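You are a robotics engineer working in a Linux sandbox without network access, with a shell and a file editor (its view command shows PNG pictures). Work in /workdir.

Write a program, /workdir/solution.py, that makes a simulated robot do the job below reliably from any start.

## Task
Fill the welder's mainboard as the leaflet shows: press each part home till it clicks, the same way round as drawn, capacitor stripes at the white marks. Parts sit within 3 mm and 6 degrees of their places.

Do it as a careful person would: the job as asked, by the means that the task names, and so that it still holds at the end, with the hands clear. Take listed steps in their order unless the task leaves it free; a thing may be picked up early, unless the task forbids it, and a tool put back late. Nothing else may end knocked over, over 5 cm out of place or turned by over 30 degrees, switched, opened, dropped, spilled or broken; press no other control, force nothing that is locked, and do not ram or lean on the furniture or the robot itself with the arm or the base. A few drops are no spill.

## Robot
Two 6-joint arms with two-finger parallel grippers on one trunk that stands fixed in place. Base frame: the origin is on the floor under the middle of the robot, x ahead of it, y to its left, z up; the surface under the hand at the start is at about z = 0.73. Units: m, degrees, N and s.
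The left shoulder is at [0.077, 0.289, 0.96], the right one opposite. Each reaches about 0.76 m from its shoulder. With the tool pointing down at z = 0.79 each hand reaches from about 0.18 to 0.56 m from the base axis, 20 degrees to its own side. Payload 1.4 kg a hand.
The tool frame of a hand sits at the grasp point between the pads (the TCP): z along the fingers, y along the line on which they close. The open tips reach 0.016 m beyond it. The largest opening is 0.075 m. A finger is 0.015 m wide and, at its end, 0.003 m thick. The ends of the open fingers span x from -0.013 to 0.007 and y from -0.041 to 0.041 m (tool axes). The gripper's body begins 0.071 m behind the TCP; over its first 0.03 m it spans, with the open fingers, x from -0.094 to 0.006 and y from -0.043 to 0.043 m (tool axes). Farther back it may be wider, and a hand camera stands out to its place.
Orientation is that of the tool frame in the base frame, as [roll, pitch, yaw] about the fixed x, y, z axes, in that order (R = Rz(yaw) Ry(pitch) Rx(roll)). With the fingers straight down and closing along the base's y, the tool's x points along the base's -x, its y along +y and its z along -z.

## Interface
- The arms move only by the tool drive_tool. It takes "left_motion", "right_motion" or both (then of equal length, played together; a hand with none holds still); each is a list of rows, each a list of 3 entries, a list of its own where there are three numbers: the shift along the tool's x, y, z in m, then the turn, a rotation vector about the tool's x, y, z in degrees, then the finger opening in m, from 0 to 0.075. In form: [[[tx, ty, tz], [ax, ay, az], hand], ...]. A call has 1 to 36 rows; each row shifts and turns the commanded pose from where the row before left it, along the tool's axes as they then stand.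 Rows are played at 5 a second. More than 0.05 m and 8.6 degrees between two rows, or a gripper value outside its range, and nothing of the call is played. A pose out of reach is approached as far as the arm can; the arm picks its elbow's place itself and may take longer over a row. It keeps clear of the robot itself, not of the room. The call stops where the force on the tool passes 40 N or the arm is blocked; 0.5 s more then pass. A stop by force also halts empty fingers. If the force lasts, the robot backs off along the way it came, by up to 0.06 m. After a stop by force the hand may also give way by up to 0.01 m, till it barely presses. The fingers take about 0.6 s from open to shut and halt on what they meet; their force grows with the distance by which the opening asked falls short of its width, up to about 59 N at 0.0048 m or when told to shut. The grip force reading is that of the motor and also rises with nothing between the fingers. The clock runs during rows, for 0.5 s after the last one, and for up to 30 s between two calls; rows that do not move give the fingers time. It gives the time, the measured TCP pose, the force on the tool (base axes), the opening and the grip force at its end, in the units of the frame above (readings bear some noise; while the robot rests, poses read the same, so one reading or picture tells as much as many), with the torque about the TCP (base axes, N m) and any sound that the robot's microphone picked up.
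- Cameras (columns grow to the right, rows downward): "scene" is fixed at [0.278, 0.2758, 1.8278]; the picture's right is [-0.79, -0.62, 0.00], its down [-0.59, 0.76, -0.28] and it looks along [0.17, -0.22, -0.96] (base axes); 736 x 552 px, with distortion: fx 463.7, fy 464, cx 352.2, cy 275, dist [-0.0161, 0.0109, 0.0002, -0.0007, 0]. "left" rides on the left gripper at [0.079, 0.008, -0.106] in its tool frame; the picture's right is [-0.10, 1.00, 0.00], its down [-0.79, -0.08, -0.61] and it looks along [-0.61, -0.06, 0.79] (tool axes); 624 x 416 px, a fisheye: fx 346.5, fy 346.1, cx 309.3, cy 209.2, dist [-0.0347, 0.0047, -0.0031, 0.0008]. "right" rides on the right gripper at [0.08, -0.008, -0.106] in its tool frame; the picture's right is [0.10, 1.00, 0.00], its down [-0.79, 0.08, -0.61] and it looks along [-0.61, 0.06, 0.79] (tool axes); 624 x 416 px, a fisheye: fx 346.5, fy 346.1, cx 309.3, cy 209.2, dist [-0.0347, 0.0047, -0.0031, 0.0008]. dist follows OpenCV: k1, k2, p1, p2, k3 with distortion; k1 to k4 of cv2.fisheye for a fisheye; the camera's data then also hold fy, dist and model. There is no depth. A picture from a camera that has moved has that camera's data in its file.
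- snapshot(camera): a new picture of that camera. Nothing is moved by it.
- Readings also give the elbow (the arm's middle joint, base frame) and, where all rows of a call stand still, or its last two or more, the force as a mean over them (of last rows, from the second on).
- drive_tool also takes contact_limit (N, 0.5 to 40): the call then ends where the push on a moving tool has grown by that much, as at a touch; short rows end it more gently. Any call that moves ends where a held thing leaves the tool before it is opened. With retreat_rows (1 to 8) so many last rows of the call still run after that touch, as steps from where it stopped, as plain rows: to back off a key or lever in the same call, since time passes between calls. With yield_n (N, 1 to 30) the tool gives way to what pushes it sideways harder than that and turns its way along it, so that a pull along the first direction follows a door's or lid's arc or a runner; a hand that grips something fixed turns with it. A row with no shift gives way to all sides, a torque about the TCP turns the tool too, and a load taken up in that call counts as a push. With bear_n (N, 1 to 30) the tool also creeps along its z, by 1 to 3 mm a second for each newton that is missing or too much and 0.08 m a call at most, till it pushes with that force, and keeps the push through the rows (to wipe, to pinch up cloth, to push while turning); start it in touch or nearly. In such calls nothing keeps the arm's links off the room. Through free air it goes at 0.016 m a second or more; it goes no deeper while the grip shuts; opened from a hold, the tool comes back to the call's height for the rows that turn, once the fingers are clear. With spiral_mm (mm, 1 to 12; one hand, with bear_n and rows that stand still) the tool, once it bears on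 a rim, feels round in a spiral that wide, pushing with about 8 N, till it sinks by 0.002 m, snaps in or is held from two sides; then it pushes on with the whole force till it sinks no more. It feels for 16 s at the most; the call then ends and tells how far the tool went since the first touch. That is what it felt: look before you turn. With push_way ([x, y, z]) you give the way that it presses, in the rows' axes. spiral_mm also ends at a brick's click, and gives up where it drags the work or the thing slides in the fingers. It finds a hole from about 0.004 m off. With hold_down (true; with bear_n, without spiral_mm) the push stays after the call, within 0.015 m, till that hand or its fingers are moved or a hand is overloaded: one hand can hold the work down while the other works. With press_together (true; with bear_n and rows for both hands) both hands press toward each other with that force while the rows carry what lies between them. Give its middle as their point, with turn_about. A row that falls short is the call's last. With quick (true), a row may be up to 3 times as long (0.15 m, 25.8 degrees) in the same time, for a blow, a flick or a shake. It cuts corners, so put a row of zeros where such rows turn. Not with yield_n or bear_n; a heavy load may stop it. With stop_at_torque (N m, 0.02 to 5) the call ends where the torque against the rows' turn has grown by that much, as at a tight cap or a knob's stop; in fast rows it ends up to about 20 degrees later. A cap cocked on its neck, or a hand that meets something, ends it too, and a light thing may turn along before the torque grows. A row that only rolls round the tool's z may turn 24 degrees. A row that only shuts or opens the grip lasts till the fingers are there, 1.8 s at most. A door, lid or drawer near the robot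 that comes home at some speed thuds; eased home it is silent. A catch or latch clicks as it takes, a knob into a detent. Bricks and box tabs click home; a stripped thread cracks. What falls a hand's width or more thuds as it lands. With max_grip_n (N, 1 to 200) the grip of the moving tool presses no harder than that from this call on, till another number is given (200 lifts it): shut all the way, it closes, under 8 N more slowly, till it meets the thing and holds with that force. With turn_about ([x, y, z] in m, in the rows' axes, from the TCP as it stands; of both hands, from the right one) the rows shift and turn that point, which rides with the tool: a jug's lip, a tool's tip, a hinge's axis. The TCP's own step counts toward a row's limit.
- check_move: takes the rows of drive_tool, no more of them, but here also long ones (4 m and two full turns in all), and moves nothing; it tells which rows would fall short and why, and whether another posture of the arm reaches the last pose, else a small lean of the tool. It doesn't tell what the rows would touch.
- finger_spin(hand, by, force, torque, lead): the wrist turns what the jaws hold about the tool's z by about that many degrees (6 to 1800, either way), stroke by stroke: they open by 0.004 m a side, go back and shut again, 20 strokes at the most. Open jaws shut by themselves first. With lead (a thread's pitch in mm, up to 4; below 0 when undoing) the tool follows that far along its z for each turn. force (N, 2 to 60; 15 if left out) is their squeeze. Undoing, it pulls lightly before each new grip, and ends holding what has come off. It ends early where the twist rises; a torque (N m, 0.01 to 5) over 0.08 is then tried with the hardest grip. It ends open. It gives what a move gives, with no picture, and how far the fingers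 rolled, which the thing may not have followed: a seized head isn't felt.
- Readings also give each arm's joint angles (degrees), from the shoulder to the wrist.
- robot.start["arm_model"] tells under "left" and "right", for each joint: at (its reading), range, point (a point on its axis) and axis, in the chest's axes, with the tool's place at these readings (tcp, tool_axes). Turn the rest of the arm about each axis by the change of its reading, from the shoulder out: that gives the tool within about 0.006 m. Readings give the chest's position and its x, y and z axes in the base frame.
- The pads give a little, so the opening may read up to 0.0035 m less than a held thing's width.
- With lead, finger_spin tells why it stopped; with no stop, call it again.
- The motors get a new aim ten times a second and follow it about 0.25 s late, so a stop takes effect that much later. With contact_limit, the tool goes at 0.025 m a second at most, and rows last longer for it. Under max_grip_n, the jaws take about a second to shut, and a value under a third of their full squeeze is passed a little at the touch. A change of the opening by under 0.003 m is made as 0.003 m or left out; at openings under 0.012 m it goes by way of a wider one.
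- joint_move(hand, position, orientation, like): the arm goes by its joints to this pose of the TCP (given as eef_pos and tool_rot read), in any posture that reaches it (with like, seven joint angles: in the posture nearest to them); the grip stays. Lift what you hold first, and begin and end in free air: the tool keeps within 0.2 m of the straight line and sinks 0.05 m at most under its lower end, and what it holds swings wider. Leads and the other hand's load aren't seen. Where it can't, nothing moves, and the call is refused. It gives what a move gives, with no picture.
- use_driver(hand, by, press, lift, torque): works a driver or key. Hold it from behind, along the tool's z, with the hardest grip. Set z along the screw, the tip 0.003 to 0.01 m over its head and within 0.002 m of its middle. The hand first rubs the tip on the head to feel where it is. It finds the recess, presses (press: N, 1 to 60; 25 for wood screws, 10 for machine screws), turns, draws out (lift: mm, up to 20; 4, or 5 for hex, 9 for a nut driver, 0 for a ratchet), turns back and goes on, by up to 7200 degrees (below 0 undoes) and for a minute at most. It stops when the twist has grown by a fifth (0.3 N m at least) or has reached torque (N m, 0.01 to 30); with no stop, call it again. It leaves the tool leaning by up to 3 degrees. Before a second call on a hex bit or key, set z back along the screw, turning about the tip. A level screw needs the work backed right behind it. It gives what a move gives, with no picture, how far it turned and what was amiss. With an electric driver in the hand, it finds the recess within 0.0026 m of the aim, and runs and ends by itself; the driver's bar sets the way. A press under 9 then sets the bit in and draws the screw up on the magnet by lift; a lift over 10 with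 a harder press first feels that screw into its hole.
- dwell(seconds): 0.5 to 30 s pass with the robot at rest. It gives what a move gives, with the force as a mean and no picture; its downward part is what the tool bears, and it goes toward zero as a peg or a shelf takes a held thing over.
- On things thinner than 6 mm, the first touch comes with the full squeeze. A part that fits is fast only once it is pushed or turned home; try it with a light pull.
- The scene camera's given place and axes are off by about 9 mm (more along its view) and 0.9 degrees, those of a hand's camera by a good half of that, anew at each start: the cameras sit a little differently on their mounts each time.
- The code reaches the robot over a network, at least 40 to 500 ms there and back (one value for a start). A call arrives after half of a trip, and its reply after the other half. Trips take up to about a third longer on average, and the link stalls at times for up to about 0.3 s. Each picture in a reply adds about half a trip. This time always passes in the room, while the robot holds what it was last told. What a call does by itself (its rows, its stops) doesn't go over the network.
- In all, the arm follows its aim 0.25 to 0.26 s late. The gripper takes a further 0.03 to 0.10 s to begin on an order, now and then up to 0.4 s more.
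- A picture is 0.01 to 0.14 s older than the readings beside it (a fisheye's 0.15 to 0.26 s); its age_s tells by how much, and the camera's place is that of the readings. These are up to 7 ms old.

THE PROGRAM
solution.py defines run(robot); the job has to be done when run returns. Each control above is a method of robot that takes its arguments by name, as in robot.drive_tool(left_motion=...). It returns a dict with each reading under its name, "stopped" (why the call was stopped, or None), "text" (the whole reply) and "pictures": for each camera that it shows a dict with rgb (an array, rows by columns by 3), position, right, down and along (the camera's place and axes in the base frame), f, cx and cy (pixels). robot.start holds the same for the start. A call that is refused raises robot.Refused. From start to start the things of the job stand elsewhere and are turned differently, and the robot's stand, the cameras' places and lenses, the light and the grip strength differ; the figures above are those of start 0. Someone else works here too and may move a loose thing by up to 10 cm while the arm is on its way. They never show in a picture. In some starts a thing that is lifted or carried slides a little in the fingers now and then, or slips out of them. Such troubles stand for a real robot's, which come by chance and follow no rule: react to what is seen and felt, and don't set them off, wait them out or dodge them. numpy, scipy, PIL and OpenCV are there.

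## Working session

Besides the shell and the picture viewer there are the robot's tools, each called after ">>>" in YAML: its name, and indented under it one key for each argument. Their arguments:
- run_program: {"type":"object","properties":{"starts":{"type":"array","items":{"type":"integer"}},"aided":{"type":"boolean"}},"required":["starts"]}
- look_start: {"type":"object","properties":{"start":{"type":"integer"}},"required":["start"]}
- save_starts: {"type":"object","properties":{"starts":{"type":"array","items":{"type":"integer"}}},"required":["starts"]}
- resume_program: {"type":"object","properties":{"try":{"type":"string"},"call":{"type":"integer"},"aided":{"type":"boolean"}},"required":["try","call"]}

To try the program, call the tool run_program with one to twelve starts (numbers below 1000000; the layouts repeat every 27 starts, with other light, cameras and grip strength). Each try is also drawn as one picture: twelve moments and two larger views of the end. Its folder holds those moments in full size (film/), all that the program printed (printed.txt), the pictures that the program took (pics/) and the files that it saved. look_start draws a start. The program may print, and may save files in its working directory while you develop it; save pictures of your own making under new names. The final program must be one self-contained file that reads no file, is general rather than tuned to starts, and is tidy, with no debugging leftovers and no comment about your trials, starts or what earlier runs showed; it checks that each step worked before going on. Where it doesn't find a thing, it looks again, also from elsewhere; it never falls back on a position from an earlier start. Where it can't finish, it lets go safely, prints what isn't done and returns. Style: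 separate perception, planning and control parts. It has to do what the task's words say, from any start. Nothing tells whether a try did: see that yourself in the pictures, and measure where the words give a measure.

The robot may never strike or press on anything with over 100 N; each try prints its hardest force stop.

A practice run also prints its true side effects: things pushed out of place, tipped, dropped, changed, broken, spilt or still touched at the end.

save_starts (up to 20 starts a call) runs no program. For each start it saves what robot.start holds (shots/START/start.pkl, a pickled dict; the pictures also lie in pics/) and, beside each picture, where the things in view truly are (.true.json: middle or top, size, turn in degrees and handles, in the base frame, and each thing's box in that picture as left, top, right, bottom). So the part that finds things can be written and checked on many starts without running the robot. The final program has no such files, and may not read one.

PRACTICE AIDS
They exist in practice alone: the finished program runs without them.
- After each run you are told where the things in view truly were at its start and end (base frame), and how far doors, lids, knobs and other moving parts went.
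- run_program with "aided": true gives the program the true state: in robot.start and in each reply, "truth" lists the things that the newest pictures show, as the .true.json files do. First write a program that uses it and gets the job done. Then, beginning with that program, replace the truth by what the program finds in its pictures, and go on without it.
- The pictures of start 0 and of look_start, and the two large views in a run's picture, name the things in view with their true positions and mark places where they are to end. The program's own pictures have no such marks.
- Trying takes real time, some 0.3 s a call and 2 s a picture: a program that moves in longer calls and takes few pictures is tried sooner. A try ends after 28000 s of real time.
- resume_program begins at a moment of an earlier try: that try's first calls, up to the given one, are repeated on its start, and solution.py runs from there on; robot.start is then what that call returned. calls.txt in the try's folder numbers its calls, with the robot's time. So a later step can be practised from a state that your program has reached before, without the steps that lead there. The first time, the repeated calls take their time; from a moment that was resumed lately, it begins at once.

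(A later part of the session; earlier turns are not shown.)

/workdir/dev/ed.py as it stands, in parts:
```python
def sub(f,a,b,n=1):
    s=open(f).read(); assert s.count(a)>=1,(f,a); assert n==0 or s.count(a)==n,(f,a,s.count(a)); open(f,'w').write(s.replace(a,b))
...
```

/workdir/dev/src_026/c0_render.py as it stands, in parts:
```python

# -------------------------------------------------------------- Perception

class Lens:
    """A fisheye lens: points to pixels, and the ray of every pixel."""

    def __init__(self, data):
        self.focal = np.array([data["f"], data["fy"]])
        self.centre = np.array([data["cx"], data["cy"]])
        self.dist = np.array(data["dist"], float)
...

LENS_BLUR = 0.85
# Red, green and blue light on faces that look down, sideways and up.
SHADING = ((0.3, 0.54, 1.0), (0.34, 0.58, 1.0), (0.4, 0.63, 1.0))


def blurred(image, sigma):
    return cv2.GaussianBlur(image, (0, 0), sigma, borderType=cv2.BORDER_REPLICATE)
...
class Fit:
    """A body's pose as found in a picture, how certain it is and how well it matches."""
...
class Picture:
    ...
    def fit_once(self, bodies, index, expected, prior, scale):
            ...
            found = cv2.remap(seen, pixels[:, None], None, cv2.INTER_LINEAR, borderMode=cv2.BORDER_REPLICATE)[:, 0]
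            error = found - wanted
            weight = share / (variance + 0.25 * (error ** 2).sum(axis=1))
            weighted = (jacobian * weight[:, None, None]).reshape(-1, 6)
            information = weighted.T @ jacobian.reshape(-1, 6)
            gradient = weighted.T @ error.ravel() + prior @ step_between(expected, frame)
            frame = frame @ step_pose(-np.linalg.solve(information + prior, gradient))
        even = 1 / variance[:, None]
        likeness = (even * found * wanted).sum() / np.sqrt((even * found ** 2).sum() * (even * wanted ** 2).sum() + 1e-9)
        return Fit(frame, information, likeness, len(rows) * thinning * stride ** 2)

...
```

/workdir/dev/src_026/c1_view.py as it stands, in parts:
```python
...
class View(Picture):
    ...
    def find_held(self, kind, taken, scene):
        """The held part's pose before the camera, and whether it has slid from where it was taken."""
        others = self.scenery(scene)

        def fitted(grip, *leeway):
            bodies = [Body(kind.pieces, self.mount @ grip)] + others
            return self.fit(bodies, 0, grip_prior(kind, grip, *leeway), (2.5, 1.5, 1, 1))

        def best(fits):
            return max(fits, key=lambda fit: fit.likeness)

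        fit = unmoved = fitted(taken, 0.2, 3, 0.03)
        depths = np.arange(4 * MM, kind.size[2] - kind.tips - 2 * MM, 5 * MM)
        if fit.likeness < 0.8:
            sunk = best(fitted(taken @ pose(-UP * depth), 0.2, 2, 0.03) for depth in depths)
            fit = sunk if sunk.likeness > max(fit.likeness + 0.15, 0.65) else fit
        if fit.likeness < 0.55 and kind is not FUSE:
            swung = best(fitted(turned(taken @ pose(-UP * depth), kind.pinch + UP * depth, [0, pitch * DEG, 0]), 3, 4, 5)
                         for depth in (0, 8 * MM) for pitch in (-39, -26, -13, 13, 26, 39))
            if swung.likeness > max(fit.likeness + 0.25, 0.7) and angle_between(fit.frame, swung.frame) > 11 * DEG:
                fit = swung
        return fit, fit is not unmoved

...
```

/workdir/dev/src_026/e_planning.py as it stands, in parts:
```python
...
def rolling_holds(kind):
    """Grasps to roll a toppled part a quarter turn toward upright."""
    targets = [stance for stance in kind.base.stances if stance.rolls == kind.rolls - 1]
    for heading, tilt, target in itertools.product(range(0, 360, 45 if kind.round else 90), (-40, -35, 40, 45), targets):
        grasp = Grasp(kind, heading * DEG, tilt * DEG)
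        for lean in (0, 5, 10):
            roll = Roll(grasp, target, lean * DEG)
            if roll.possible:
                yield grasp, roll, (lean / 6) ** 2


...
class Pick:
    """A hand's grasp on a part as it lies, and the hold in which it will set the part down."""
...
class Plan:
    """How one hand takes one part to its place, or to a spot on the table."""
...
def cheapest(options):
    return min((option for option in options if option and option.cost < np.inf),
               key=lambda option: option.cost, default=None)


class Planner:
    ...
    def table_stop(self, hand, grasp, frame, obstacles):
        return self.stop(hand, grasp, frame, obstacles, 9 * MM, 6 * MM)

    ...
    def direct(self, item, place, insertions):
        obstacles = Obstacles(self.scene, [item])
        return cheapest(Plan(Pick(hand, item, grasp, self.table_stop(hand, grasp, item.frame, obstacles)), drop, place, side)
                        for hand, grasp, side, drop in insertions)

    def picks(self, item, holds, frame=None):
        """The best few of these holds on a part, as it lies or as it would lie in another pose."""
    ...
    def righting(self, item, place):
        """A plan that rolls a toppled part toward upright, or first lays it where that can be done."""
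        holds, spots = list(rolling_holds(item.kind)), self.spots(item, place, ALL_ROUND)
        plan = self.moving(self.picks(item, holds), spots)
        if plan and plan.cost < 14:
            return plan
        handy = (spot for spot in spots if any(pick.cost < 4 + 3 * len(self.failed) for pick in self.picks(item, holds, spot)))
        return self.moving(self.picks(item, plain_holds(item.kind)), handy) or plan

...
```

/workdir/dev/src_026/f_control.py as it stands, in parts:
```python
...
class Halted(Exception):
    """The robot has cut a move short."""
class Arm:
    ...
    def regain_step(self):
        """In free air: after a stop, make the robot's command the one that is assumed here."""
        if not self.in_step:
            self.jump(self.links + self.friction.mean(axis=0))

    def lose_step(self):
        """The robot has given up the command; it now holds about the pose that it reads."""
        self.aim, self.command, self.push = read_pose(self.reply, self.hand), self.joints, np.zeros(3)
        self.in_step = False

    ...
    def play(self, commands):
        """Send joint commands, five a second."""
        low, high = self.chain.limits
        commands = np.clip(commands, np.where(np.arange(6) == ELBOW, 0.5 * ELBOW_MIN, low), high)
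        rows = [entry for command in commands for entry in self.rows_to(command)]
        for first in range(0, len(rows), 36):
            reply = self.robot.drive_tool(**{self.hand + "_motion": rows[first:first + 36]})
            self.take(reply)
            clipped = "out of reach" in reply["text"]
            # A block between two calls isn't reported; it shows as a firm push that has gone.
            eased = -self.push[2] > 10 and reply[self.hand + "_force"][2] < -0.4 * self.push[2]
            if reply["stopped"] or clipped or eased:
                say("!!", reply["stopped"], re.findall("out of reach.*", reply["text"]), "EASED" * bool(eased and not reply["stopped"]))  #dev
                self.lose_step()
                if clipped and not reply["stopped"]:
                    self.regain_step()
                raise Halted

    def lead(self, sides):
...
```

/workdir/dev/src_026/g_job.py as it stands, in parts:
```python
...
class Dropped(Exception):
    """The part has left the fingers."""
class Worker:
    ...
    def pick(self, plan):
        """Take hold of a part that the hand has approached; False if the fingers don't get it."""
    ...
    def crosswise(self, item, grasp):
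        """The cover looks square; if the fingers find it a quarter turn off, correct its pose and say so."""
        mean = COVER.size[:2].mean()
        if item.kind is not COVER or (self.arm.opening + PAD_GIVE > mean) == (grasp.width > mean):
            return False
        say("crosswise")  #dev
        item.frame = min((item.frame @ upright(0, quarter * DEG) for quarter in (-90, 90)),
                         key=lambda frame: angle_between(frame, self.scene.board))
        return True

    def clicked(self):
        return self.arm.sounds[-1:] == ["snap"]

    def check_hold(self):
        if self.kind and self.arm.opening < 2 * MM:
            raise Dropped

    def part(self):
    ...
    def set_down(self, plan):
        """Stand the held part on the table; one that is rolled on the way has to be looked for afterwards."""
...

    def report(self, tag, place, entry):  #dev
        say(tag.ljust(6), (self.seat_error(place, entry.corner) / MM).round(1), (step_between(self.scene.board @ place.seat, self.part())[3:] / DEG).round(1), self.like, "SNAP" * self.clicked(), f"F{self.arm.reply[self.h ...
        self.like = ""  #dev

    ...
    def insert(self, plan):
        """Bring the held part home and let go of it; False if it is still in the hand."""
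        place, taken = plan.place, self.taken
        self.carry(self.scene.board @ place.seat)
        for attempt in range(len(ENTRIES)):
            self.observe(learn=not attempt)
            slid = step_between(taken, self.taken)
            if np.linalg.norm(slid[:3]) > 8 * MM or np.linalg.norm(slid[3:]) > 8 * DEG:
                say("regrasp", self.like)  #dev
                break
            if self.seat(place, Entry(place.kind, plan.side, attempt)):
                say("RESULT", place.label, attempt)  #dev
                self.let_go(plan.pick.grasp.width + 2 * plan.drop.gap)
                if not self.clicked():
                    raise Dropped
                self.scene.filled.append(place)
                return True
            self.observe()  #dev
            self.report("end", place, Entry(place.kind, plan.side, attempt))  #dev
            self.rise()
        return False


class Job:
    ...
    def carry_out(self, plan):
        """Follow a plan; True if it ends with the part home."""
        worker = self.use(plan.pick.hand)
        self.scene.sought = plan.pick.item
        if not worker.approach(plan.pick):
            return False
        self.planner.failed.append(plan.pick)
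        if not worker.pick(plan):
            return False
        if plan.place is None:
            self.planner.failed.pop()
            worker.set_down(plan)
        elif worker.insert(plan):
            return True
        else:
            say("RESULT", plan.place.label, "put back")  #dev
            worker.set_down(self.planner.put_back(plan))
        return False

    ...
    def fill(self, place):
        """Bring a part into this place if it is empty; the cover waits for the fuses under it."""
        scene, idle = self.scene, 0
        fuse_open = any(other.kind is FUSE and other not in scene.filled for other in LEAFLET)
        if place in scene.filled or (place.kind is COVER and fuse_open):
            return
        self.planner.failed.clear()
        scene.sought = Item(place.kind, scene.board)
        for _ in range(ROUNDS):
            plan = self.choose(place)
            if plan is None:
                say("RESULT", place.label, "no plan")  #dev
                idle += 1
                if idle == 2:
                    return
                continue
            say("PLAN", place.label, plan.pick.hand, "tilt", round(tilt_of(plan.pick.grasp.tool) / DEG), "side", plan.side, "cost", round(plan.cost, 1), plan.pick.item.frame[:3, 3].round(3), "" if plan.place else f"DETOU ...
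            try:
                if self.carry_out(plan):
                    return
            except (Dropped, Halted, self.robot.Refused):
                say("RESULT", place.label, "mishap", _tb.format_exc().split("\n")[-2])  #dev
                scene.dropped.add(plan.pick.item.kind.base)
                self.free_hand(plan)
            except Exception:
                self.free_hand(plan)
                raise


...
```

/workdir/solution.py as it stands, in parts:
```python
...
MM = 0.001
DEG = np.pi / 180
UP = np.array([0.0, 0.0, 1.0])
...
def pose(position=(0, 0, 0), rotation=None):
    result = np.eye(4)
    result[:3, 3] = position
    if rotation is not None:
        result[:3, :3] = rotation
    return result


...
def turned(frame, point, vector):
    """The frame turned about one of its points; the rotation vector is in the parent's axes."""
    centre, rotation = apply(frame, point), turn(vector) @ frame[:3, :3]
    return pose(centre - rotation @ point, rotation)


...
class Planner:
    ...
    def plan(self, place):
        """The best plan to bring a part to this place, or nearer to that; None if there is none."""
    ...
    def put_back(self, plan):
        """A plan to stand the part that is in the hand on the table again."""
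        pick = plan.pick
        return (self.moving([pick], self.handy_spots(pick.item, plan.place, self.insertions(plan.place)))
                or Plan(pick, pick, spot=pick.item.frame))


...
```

```bash
cd /workdir/dev; sed -n '711p;970p;1388p;1550p;1608p' ../solution.py; python3 - <<'E'
from ed import sub
g='src/g_job.py'
sub(g,'''- point

    def report(self, tag, place, entry):  #dev''','''- point
    #dev
    def report(self, tag, place, entry):  #dev''')
c='src/c0_render.py'
sub(c,'''LENS_BLUR = 0.85
# Red, green and blue light on faces that look down, sideways and up.
SHADING = ((0.3, 0.54, 1.0), (0.34, 0.58, 1.0), (0.4, 0.63, 1.0))


''','')
sub(c,'''Perception

class Lens:''','''Perception

LENS_BLUR = 0.85
# Red, green and blue light on faces that look down, sideways and up.
SHADING = ((0.3, 0.54, 1.0), (0.34, 0.58, 1.0), (0.4, 0.63, 1.0))


class Lens:''')
sub(c,'''        likeness = (even * found * wanted).sum() / np.sqrt((even * found ** 2).sum() * (even * wanted ** 2).sum() + 1e-9)
        return Fit(frame, information, likeness, len(rows) * thinning * stride ** 2)''','''        power = np.sqrt((even * found ** 2).sum() * (even * wanted ** 2).sum() + 1e-9)
        return Fit(frame, information, (even * found * wanted).sum() / power, len(rows) * thinning * stride ** 2)''')
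v='src/c1_view.py'
sub(v,'''            swung = best(fitted(turned(taken @ pose(-UP * depth), kind.pinch + UP * depth, [0, pitch * DEG, 0]), 3, 4, 5)
                         for depth in (0, 8 * MM) for pitch in (-39, -26, -13, 13, 26, 39))
''','''            swings = [turned(taken @ pose(-UP * depth), kind.pinch + UP * depth, [0, pitch * DEG, 0])
                      for depth in (0, 8 * MM) for pitch in (-39, -26, -13, 13, 26, 39)]
            swung = best(fitted(grip, 3, 4, 5) for grip in swings)
''')
p='src/e_planning.py'
sub(p,'''    for heading, tilt, target in itertools.product(range(0, 360, 45 if kind.round else 90), (-40, -35, 40, 45), targets):
''','''    headings = range(0, 360, 45 if kind.round else 90)
    for heading, tilt, target in itertools.product(headings, (-40, -35, 40, 45), targets):
''')
sub(p,'''        return cheapest(Plan(Pick(hand, item, grasp, self.table_stop(hand, grasp, item.frame, obstacles)), drop, place, side)
                        for hand, grasp, side, drop in insertions)
''','''        return cheapest(Plan(Pick(hand, item, grasp, self.table_stop(hand, grasp, item.frame, obstacles)),
                             drop, place, side) for hand, grasp, side, drop in insertions)
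''')
sub(p,'''        handy = (spot for spot in spots if any(pick.cost < 4 + 3 * len(self.failed) for pick in self.picks(item, holds, spot)))
''','''        easy = 4 + 3 * len(self.failed)
        handy = (spot for spot in spots if any(pick.cost < easy for pick in self.picks(item, holds, spot)))
''')
E
./final.sh; python3 /tmp/chk.py | grep -v "unused local"; sed -n '/^class Worker/,/^class Job/p' ../solution.py | sed -n '175,290p'
```

```text
        likeness = (even * found * wanted).sum() / np.sqrt((even * found ** 2).sum() * (even * wanted ** 2).sum() + 1e-9)
            swung = best(fitted(turned(taken @ pose(-UP * depth), kind.pinch + UP * depth, [0, pitch * DEG, 0]), 3, 4, 5)
    for heading, tilt, target in itertools.product(range(0, 360, 45 if kind.round else 90), (-40, -35, 40, 45), targets):
        return cheapest(Plan(Pick(hand, item, grasp, self.table_stop(hand, grasp, item.frame, obstacles)), drop, place, side)
        handy = (spot for spot in spots if any(pick.cost < 4 + 3 * len(self.failed) for pick in self.picks(item, holds, spot)))
attrs never read []
attrs never set ['Refused', 'as_euler', 'as_matrix', 'as_rotvec', 'clear', 'combinations', 'drive_tool', 'dwell', 'equations', 'findall', 'from_euler', 'from_matrix', 'fromkeys', 'get', 'inv', 'join', 'joint_move', 'lstsq', 'pop', 'product', 'reduceat', 'remove', 'setdefault', 'simplices', 'snapshot', 'start', 'suppress']
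long []
blank runs [] []
            self.scene.sought = Item(self.kind, self.part())
        self.kind = self.grip = self.taken = None
        with contextlib.suppress(Halted):
            self.arm.set_jaw(opening)
        self.rise()

    def set_down(self, plan):
        """Stand the held part on the table; one that is rolled on the way has to be looked for afterwards."""
        arm, release = self.arm, plan.pick.release
        rolled = release is not plan.pick.grasp
        if rolled:
            self.kind, self.grip = release.kind, inverse(release.tool)
        self.carry(plan.spot)
        if not rolled:
            self.find_held(self.eye.look())
        with contextlib.suppress(Halted):
            self.move_part(shifted(plan.spot, UP * 14 * MM), APPROACH)
            for _ in range(2):
                arm.steer(shifted(plan.spot, UP * 10 * MM) @ inverse(self.grip), 1.5 * GRASP_LEEWAY)
            arm.creep(shifted(plan.spot, -3 * MM * UP) @ inverse(self.grip))
            arm.bear(self.grip[:3, 3], -4 * UP, -UP, rows=3)
            arm.relax()
        self.check_hold()
        part = self.part()
        if part[2, 3] > plan.spot[2, 3] + 20 * MM:
            raise Halted
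        if not rolled:
            frame = upright((*part[:2, 3], self.scene.table()), yaw_of(part))
            self.scene.loose.append(Item(self.kind, frame, plan.pick.item.stray))
        self.let_go(release.width + 2 * plan.drop.gap)

    def observe(self, learn=False):
        """Find the held part and the board in a new picture, and correct the arm's pose; False without the board."""
        arm, scene = self.arm, self.scene
        self.check_hold()
        view = self.eye.look()
        held = [Body(self.kind.pieces, view.mount @ self.grip)]
        board = view.fit_board(scene, extra=held)
        if board.likeness < 0.45:
            board = max(board, view.fit_board(scene, True, held), key=lambda fit: fit.likeness)
        if board.likeness > 0.35:
            arm.correction = HERE
            if learn:
                self.sight_board(view, board)
            arm.correction = scene.board @ inverse(board.frame) @ view.mount @ inverse(arm.tool())
        view.hold(arm.tool(), view.mount)
        self.find_held(view)
        return board.likeness > 0.35

    def find_held(self, view):
        fit, slid = view.find_held(self.kind, self.taken, self.scene)
        self.grip = inverse(view.mount) @ fit.frame
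        if slid:
            self.taken = pinched(self.kind, self.grip)

    def seat_error(self, place, point=np.zeros(3)):
        """How far a point of the held part is from where it belongs, in the board's axes."""
        return apply(inverse(self.scene.board @ place.seat) @ self.part(), point) - point

    def touch_down(self, place, entry):
        """Set the part's low corner down inside the socket; False if the board isn't seen."""
        arm, goal = self.arm, self.scene.board @ place.seat @ entry.frame
        for height, pace in ((20 * MM, APPROACH), (8 * MM, CREEP)):
            self.move_part(shifted(goal, UP * height + [2 * MM, 0, 0]), pace)
            seen = self.observe()
        if not seen:
            return False
        for _ in range(5):
            if not arm.nudge(self.grip, goal, 5 * MM, AIM_LEEWAY):
                break
        corner = apply(self.grip, entry.corner)
        arm.lower(corner, self.part()[2, 3] - goal[2, 3] + 2 * MM)
        arm.bear(corner, -2.5 * UP, -UP, rows=2)
        return True

    def sweep(self, place, entry):
        """Slide the part's low corner along both walls into the socket's corner; False if it isn't there."""
        arm, seat = self.arm, self.scene.board @ place.seat
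        ways = [seat[:3, axis] * entry.sweep[axis] for axis in (1, 0) if entry.sweep[axis]]
        if not ways or self.clicked():
            return True
        for force, down in ((4.5, 3.3), (7, 4.3)):
            for way in ways:
                goal = shifted(arm.tool(), way * (way @ seat[:3, :3] @ entry.short))
                push = force * way + 1.5 * (sum(ways) - way) * (way is not ways[0]) - down * UP
                arm.bear(apply(self.grip, entry.corner), push, way - 0.5 * UP, goal)
            self.observe()
            beyond = (self.seat_error(place, entry.corner) * entry.sweep)[:2] / CORNER_LEEWAY
            if beyond.min() > -0.5 or beyond.max() > 1:
                break
        # Glare may mislead the eye alike each time, so it is trusted less at later attempts.
        return np.all(beyond < [1 + 0.4 * entry.attempt, 1]) and beyond.min() > -1.5

    def press(self, place, entry):
        """Right the part in its corner and press it home, harder and harder and at last rocking, till it clicks."""
        arm, seat, foot = self.arm, self.scene.board @ place.seat, self.grip[:3, 3]
        aside = seat[:3, :3] @ entry.sweep
        righted = turned(self.part(), entry.corner, pose_error(self.part(), seat)[3:])
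        arm.bear(foot, -6 * UP + 2.5 * aside, -UP, righted @ inverse(self.grip), rows=8)
        for force, share, pitch in PRESSES:
            if self.clicked() or np.abs(self.seat_error(place)[:2]).max() > (7 + 0.4 * force) * MM:
                break
            self.check_hold()
            rocked = turned(arm.tool(), foot, seat[:3, 0] * pitch * DEG)
            with contextlib.suppress(Halted):
                arm.bear(foot, -force * UP + share * aside, -UP, rocked if pitch else None)
        arm.relax()

    def seat(self, place, entry):
        """One try at a socket; a part that springs out again is pressed once more."""
        with contextlib.suppress(Halted):
            if self.touch_down(place, entry) and self.sweep(place, entry):
                self.press(place, entry)
        with contextlib.suppress(Halted):
            if self.arm.sounds[-2:] == ["snap", "pop"]:
                self.press(place, entry)
```

```bash
cd /workdir/runs; sed -n '1,6p;530,540p;645,650p' 026_start81/calls.txt | cut -c1-260; ls 026_start81/film | head -20; ls 026_start81/pics | wc -l; df -h /workdir | tail -1; du -sh /workdir/runs
```

```text
1 1.3 s joint_move
2 2.6 s dwell
3 3.9 s joint_move
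4 5.2 s dwell
5 6.2 s joint_move
6 7.5 s dwell
530 974.1 s drive_tool
531 976.2 s drive_tool
532 976.4 s snapshot
533 978.1 s drive_tool
534 979.7 s drive_tool
535 982.6 s drive_tool
536 984.5 s drive_tool
537 985.4 s joint_move
538 986.7 s dwell
539 988.3 s drive_tool
540 991.4 s drive_tool
645 1181.9 s drive_tool
646 1183.5 s drive_tool
647 1186.7 s drive_tool
648 1190.2 s drive_tool
649 1191.3 s drive_tool
650 1192.2 s joint_move
00_0s.png
01_39s.png
02_87s.png
03_124s.png
04_207s.png
05_291s.png
06_455s.png
07_626s.png
08_773s.png
09_906s.png
10_1120s.png
11_1307s.png
354
/dev/vda        252G   11G   71G  13% /
9.0G	/workdir/runs
```

```bash
cd /workdir/dev; python3 - <<'E'
from ed import sub
g='src/g_job.py'; f='src/f_control.py'
sub(f,'''                    self.regain_step()
                raise Halted
''','''                    self.regain_step()
                raise Halted(reply["stopped"] or "the arm gave up its command")
''')
sub(f,'''            self.lose_step()
            raise Halted
''','''            self.lose_step()
            raise Halted("the arm didn't follow its command")
''')
sub(g,'''self.arm.opening < 2 * MM:
            raise Dropped
''','''self.arm.opening < 2 * MM:
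            raise Dropped("the part has left the fingers")
''')
sub(g,'''+ 20 * MM:
            raise Halted
''','''+ 20 * MM:
            raise Halted("the part isn't down on the table")
''')
sub(g,'''                if not self.clicked():
                    raise Dropped
''','''                if not self.clicked():
                    raise Dropped("the part came out again")
''')
sub(g,'''            worker.set_down(self.planner.put_back(plan))
''','''            print(f"{plan.place.label}: not home; the part is set down to be taken anew.")
            worker.set_down(self.planner.put_back(plan))
''')
sub(g,'''self.robot.Refused):
''','''self.robot.Refused) as mishap:
                print(f"{place.label}: {mishap}.")
''')
sub(g,'correct its pose and say so.','correct its pose and give True.')
E
./final.sh; python3 /tmp/chk.py | grep -v "unused local"; sed -n '/^class Job/,$p' ../solution.py; cp ../solution.py final_027.py; rm -rf src_027; cp -r src src_027
```

```text
attrs never read []
attrs never set ['Refused', 'as_euler', 'as_matrix', 'as_rotvec', 'clear', 'combinations', 'drive_tool', 'dwell', 'equations', 'findall', 'from_euler', 'from_matrix', 'fromkeys', 'get', 'inv', 'join', 'joint_move', 'lstsq', 'pop', 'product', 'reduceat', 'remove', 'setdefault', 'simplices', 'snapshot', 'start', 'suppress']
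long []
blank runs [] []
class Job:
    """The whole task: which hand does what, and what is tried after a mishap."""

    def __init__(self, robot):
        self.robot, self.scene = robot, Scene()
        self.planner = Planner(Calibration({hand: Chain(robot.start, hand) for hand in SIDES}), self.scene)
        self.workers = {hand: Worker(robot, self.planner, hand) for hand in SIDES}
        self.active = None

    def park(self):
        if self.active:
            self.active.travel(PARKED)

    def use(self, hand):
        """Only one arm at a time is over the table; a stop of one resets the command of the other."""
        worker = self.workers[hand]
        if worker is not self.active:
            self.park()
            self.active, worker.arm.in_step = worker, False
        return worker

    def begin(self):
        """Survey the table; False if the board isn't found."""
        for hand, worker in self.workers.items():
            worker.arm.jump(worker.arm.reach(station(hand, PARKED))[0])
        for spots in (BOARD_VIEWS + TABLE_VIEWS, OTHER_VIEWS + BOARD_VIEWS + TABLE_VIEWS):
            for hand in reversed(SIDES):
                self.use(hand).settle_eye()
                self.use(hand).survey(spots)
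            if self.planner.calibration.board is not None:
                return True
        return False

    def search(self, kinds):
        """Look round, first where the part in work was last, till all parts of these kinds are found."""
        last = self.scene.sought.frame[:2, 3]
        for hand in sorted(SIDES, key=lambda hand: -SIDES[hand] * last[1]):
            ahead = last * [1, SIDES[hand]] - [0.08, 0]
            for spot in sorted(TABLE_VIEWS + OTHER_VIEWS, key=lambda spot: np.linalg.norm(spot[:2] - ahead)):
                if all(self.scene.missing(kind) <= 0 for kind in kinds):
                    return
                self.use(hand).survey([spot])

    def choose(self, place):
        """The next plan for this place; if there is none, the parts round about are looked at afresh."""
        scene = self.scene
        self.search([place.kind])
        plan = self.planner.plan(place)
        for item in scene.items(place.kind) if plan is None else ():
            scene.sought = item
            scene.loose = [other for other in scene.loose if np.linalg.norm(other.centre() - item.centre()) > 0.15]
            self.search(KINDS)
        plan = plan or self.planner.plan(place)
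        return cheapest([plan, self.planner.clearing(place, plan and plan.pick)])

    def carry_out(self, plan):
        """Follow a plan; True if it ends with the part home."""
        worker = self.use(plan.pick.hand)
        self.scene.sought = plan.pick.item
        if not worker.approach(plan.pick):
            return False
        self.planner.failed.append(plan.pick)
        if not worker.pick(plan):
            return False
        if plan.place is None:
            self.planner.failed.pop()
            worker.set_down(plan)
        elif worker.insert(plan):
            return True
        else:
            print(f"{plan.place.label}: not home; the part is set down to be taken anew.")
            worker.set_down(self.planner.put_back(plan))
        return False

    def free_hand(self, plan):
        """After a mishap: stand what the hand still holds on the table, open it and lift it."""
        worker = self.workers[plan.pick.hand]
        if worker.kind:
            with contextlib.suppress(Dropped, Halted):
                worker.check_hold()
                worker.set_down(self.planner.put_back(plan) if plan.place else plan)
        worker.let_go(max(worker.arm.jaw, plan.pick.grasp.width + 2 * plan.pick.gap))

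    def fill(self, place):
        """Bring a part into this place if it is empty; the cover waits for the fuses under it."""
        scene, idle = self.scene, 0
        fuse_open = any(other.kind is FUSE and other not in scene.filled for other in LEAFLET)
        if place in scene.filled or (place.kind is COVER and fuse_open):
            return
        self.planner.failed.clear()
        scene.sought = Item(place.kind, scene.board)
        for _ in range(ROUNDS):
            plan = self.choose(place)
            if plan is None:
                idle += 1
                if idle == 2:
                    return
                continue
            try:
                if self.carry_out(plan):
                    return
            except (Dropped, Halted, self.robot.Refused) as mishap:
                print(f"{place.label}: {mishap}.")
                scene.dropped.add(plan.pick.item.kind.base)
                self.free_hand(plan)
            except Exception:
                self.free_hand(plan)
                raise


def agenda():
    """The leaflet's order; a place that stays empty comes up again after the next one, and at the end."""
    for index, place in enumerate(LEAFLET):
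        yield place
        yield from LEAFLET[index - 1:index]
    yield from LEAFLET


def run(robot):
    job = Job(robot)
    try:
        if job.begin():
            for place in agenda():
                job.fill(place)
        job.park()
    except Exception as error:
        print(f"Stopped early: {error!r}")
    undone = [place.label for place in LEAFLET if place not in job.scene.filled]
    print("Not seated: " + ", ".join(undone) if undone else "All parts are seated.")
```

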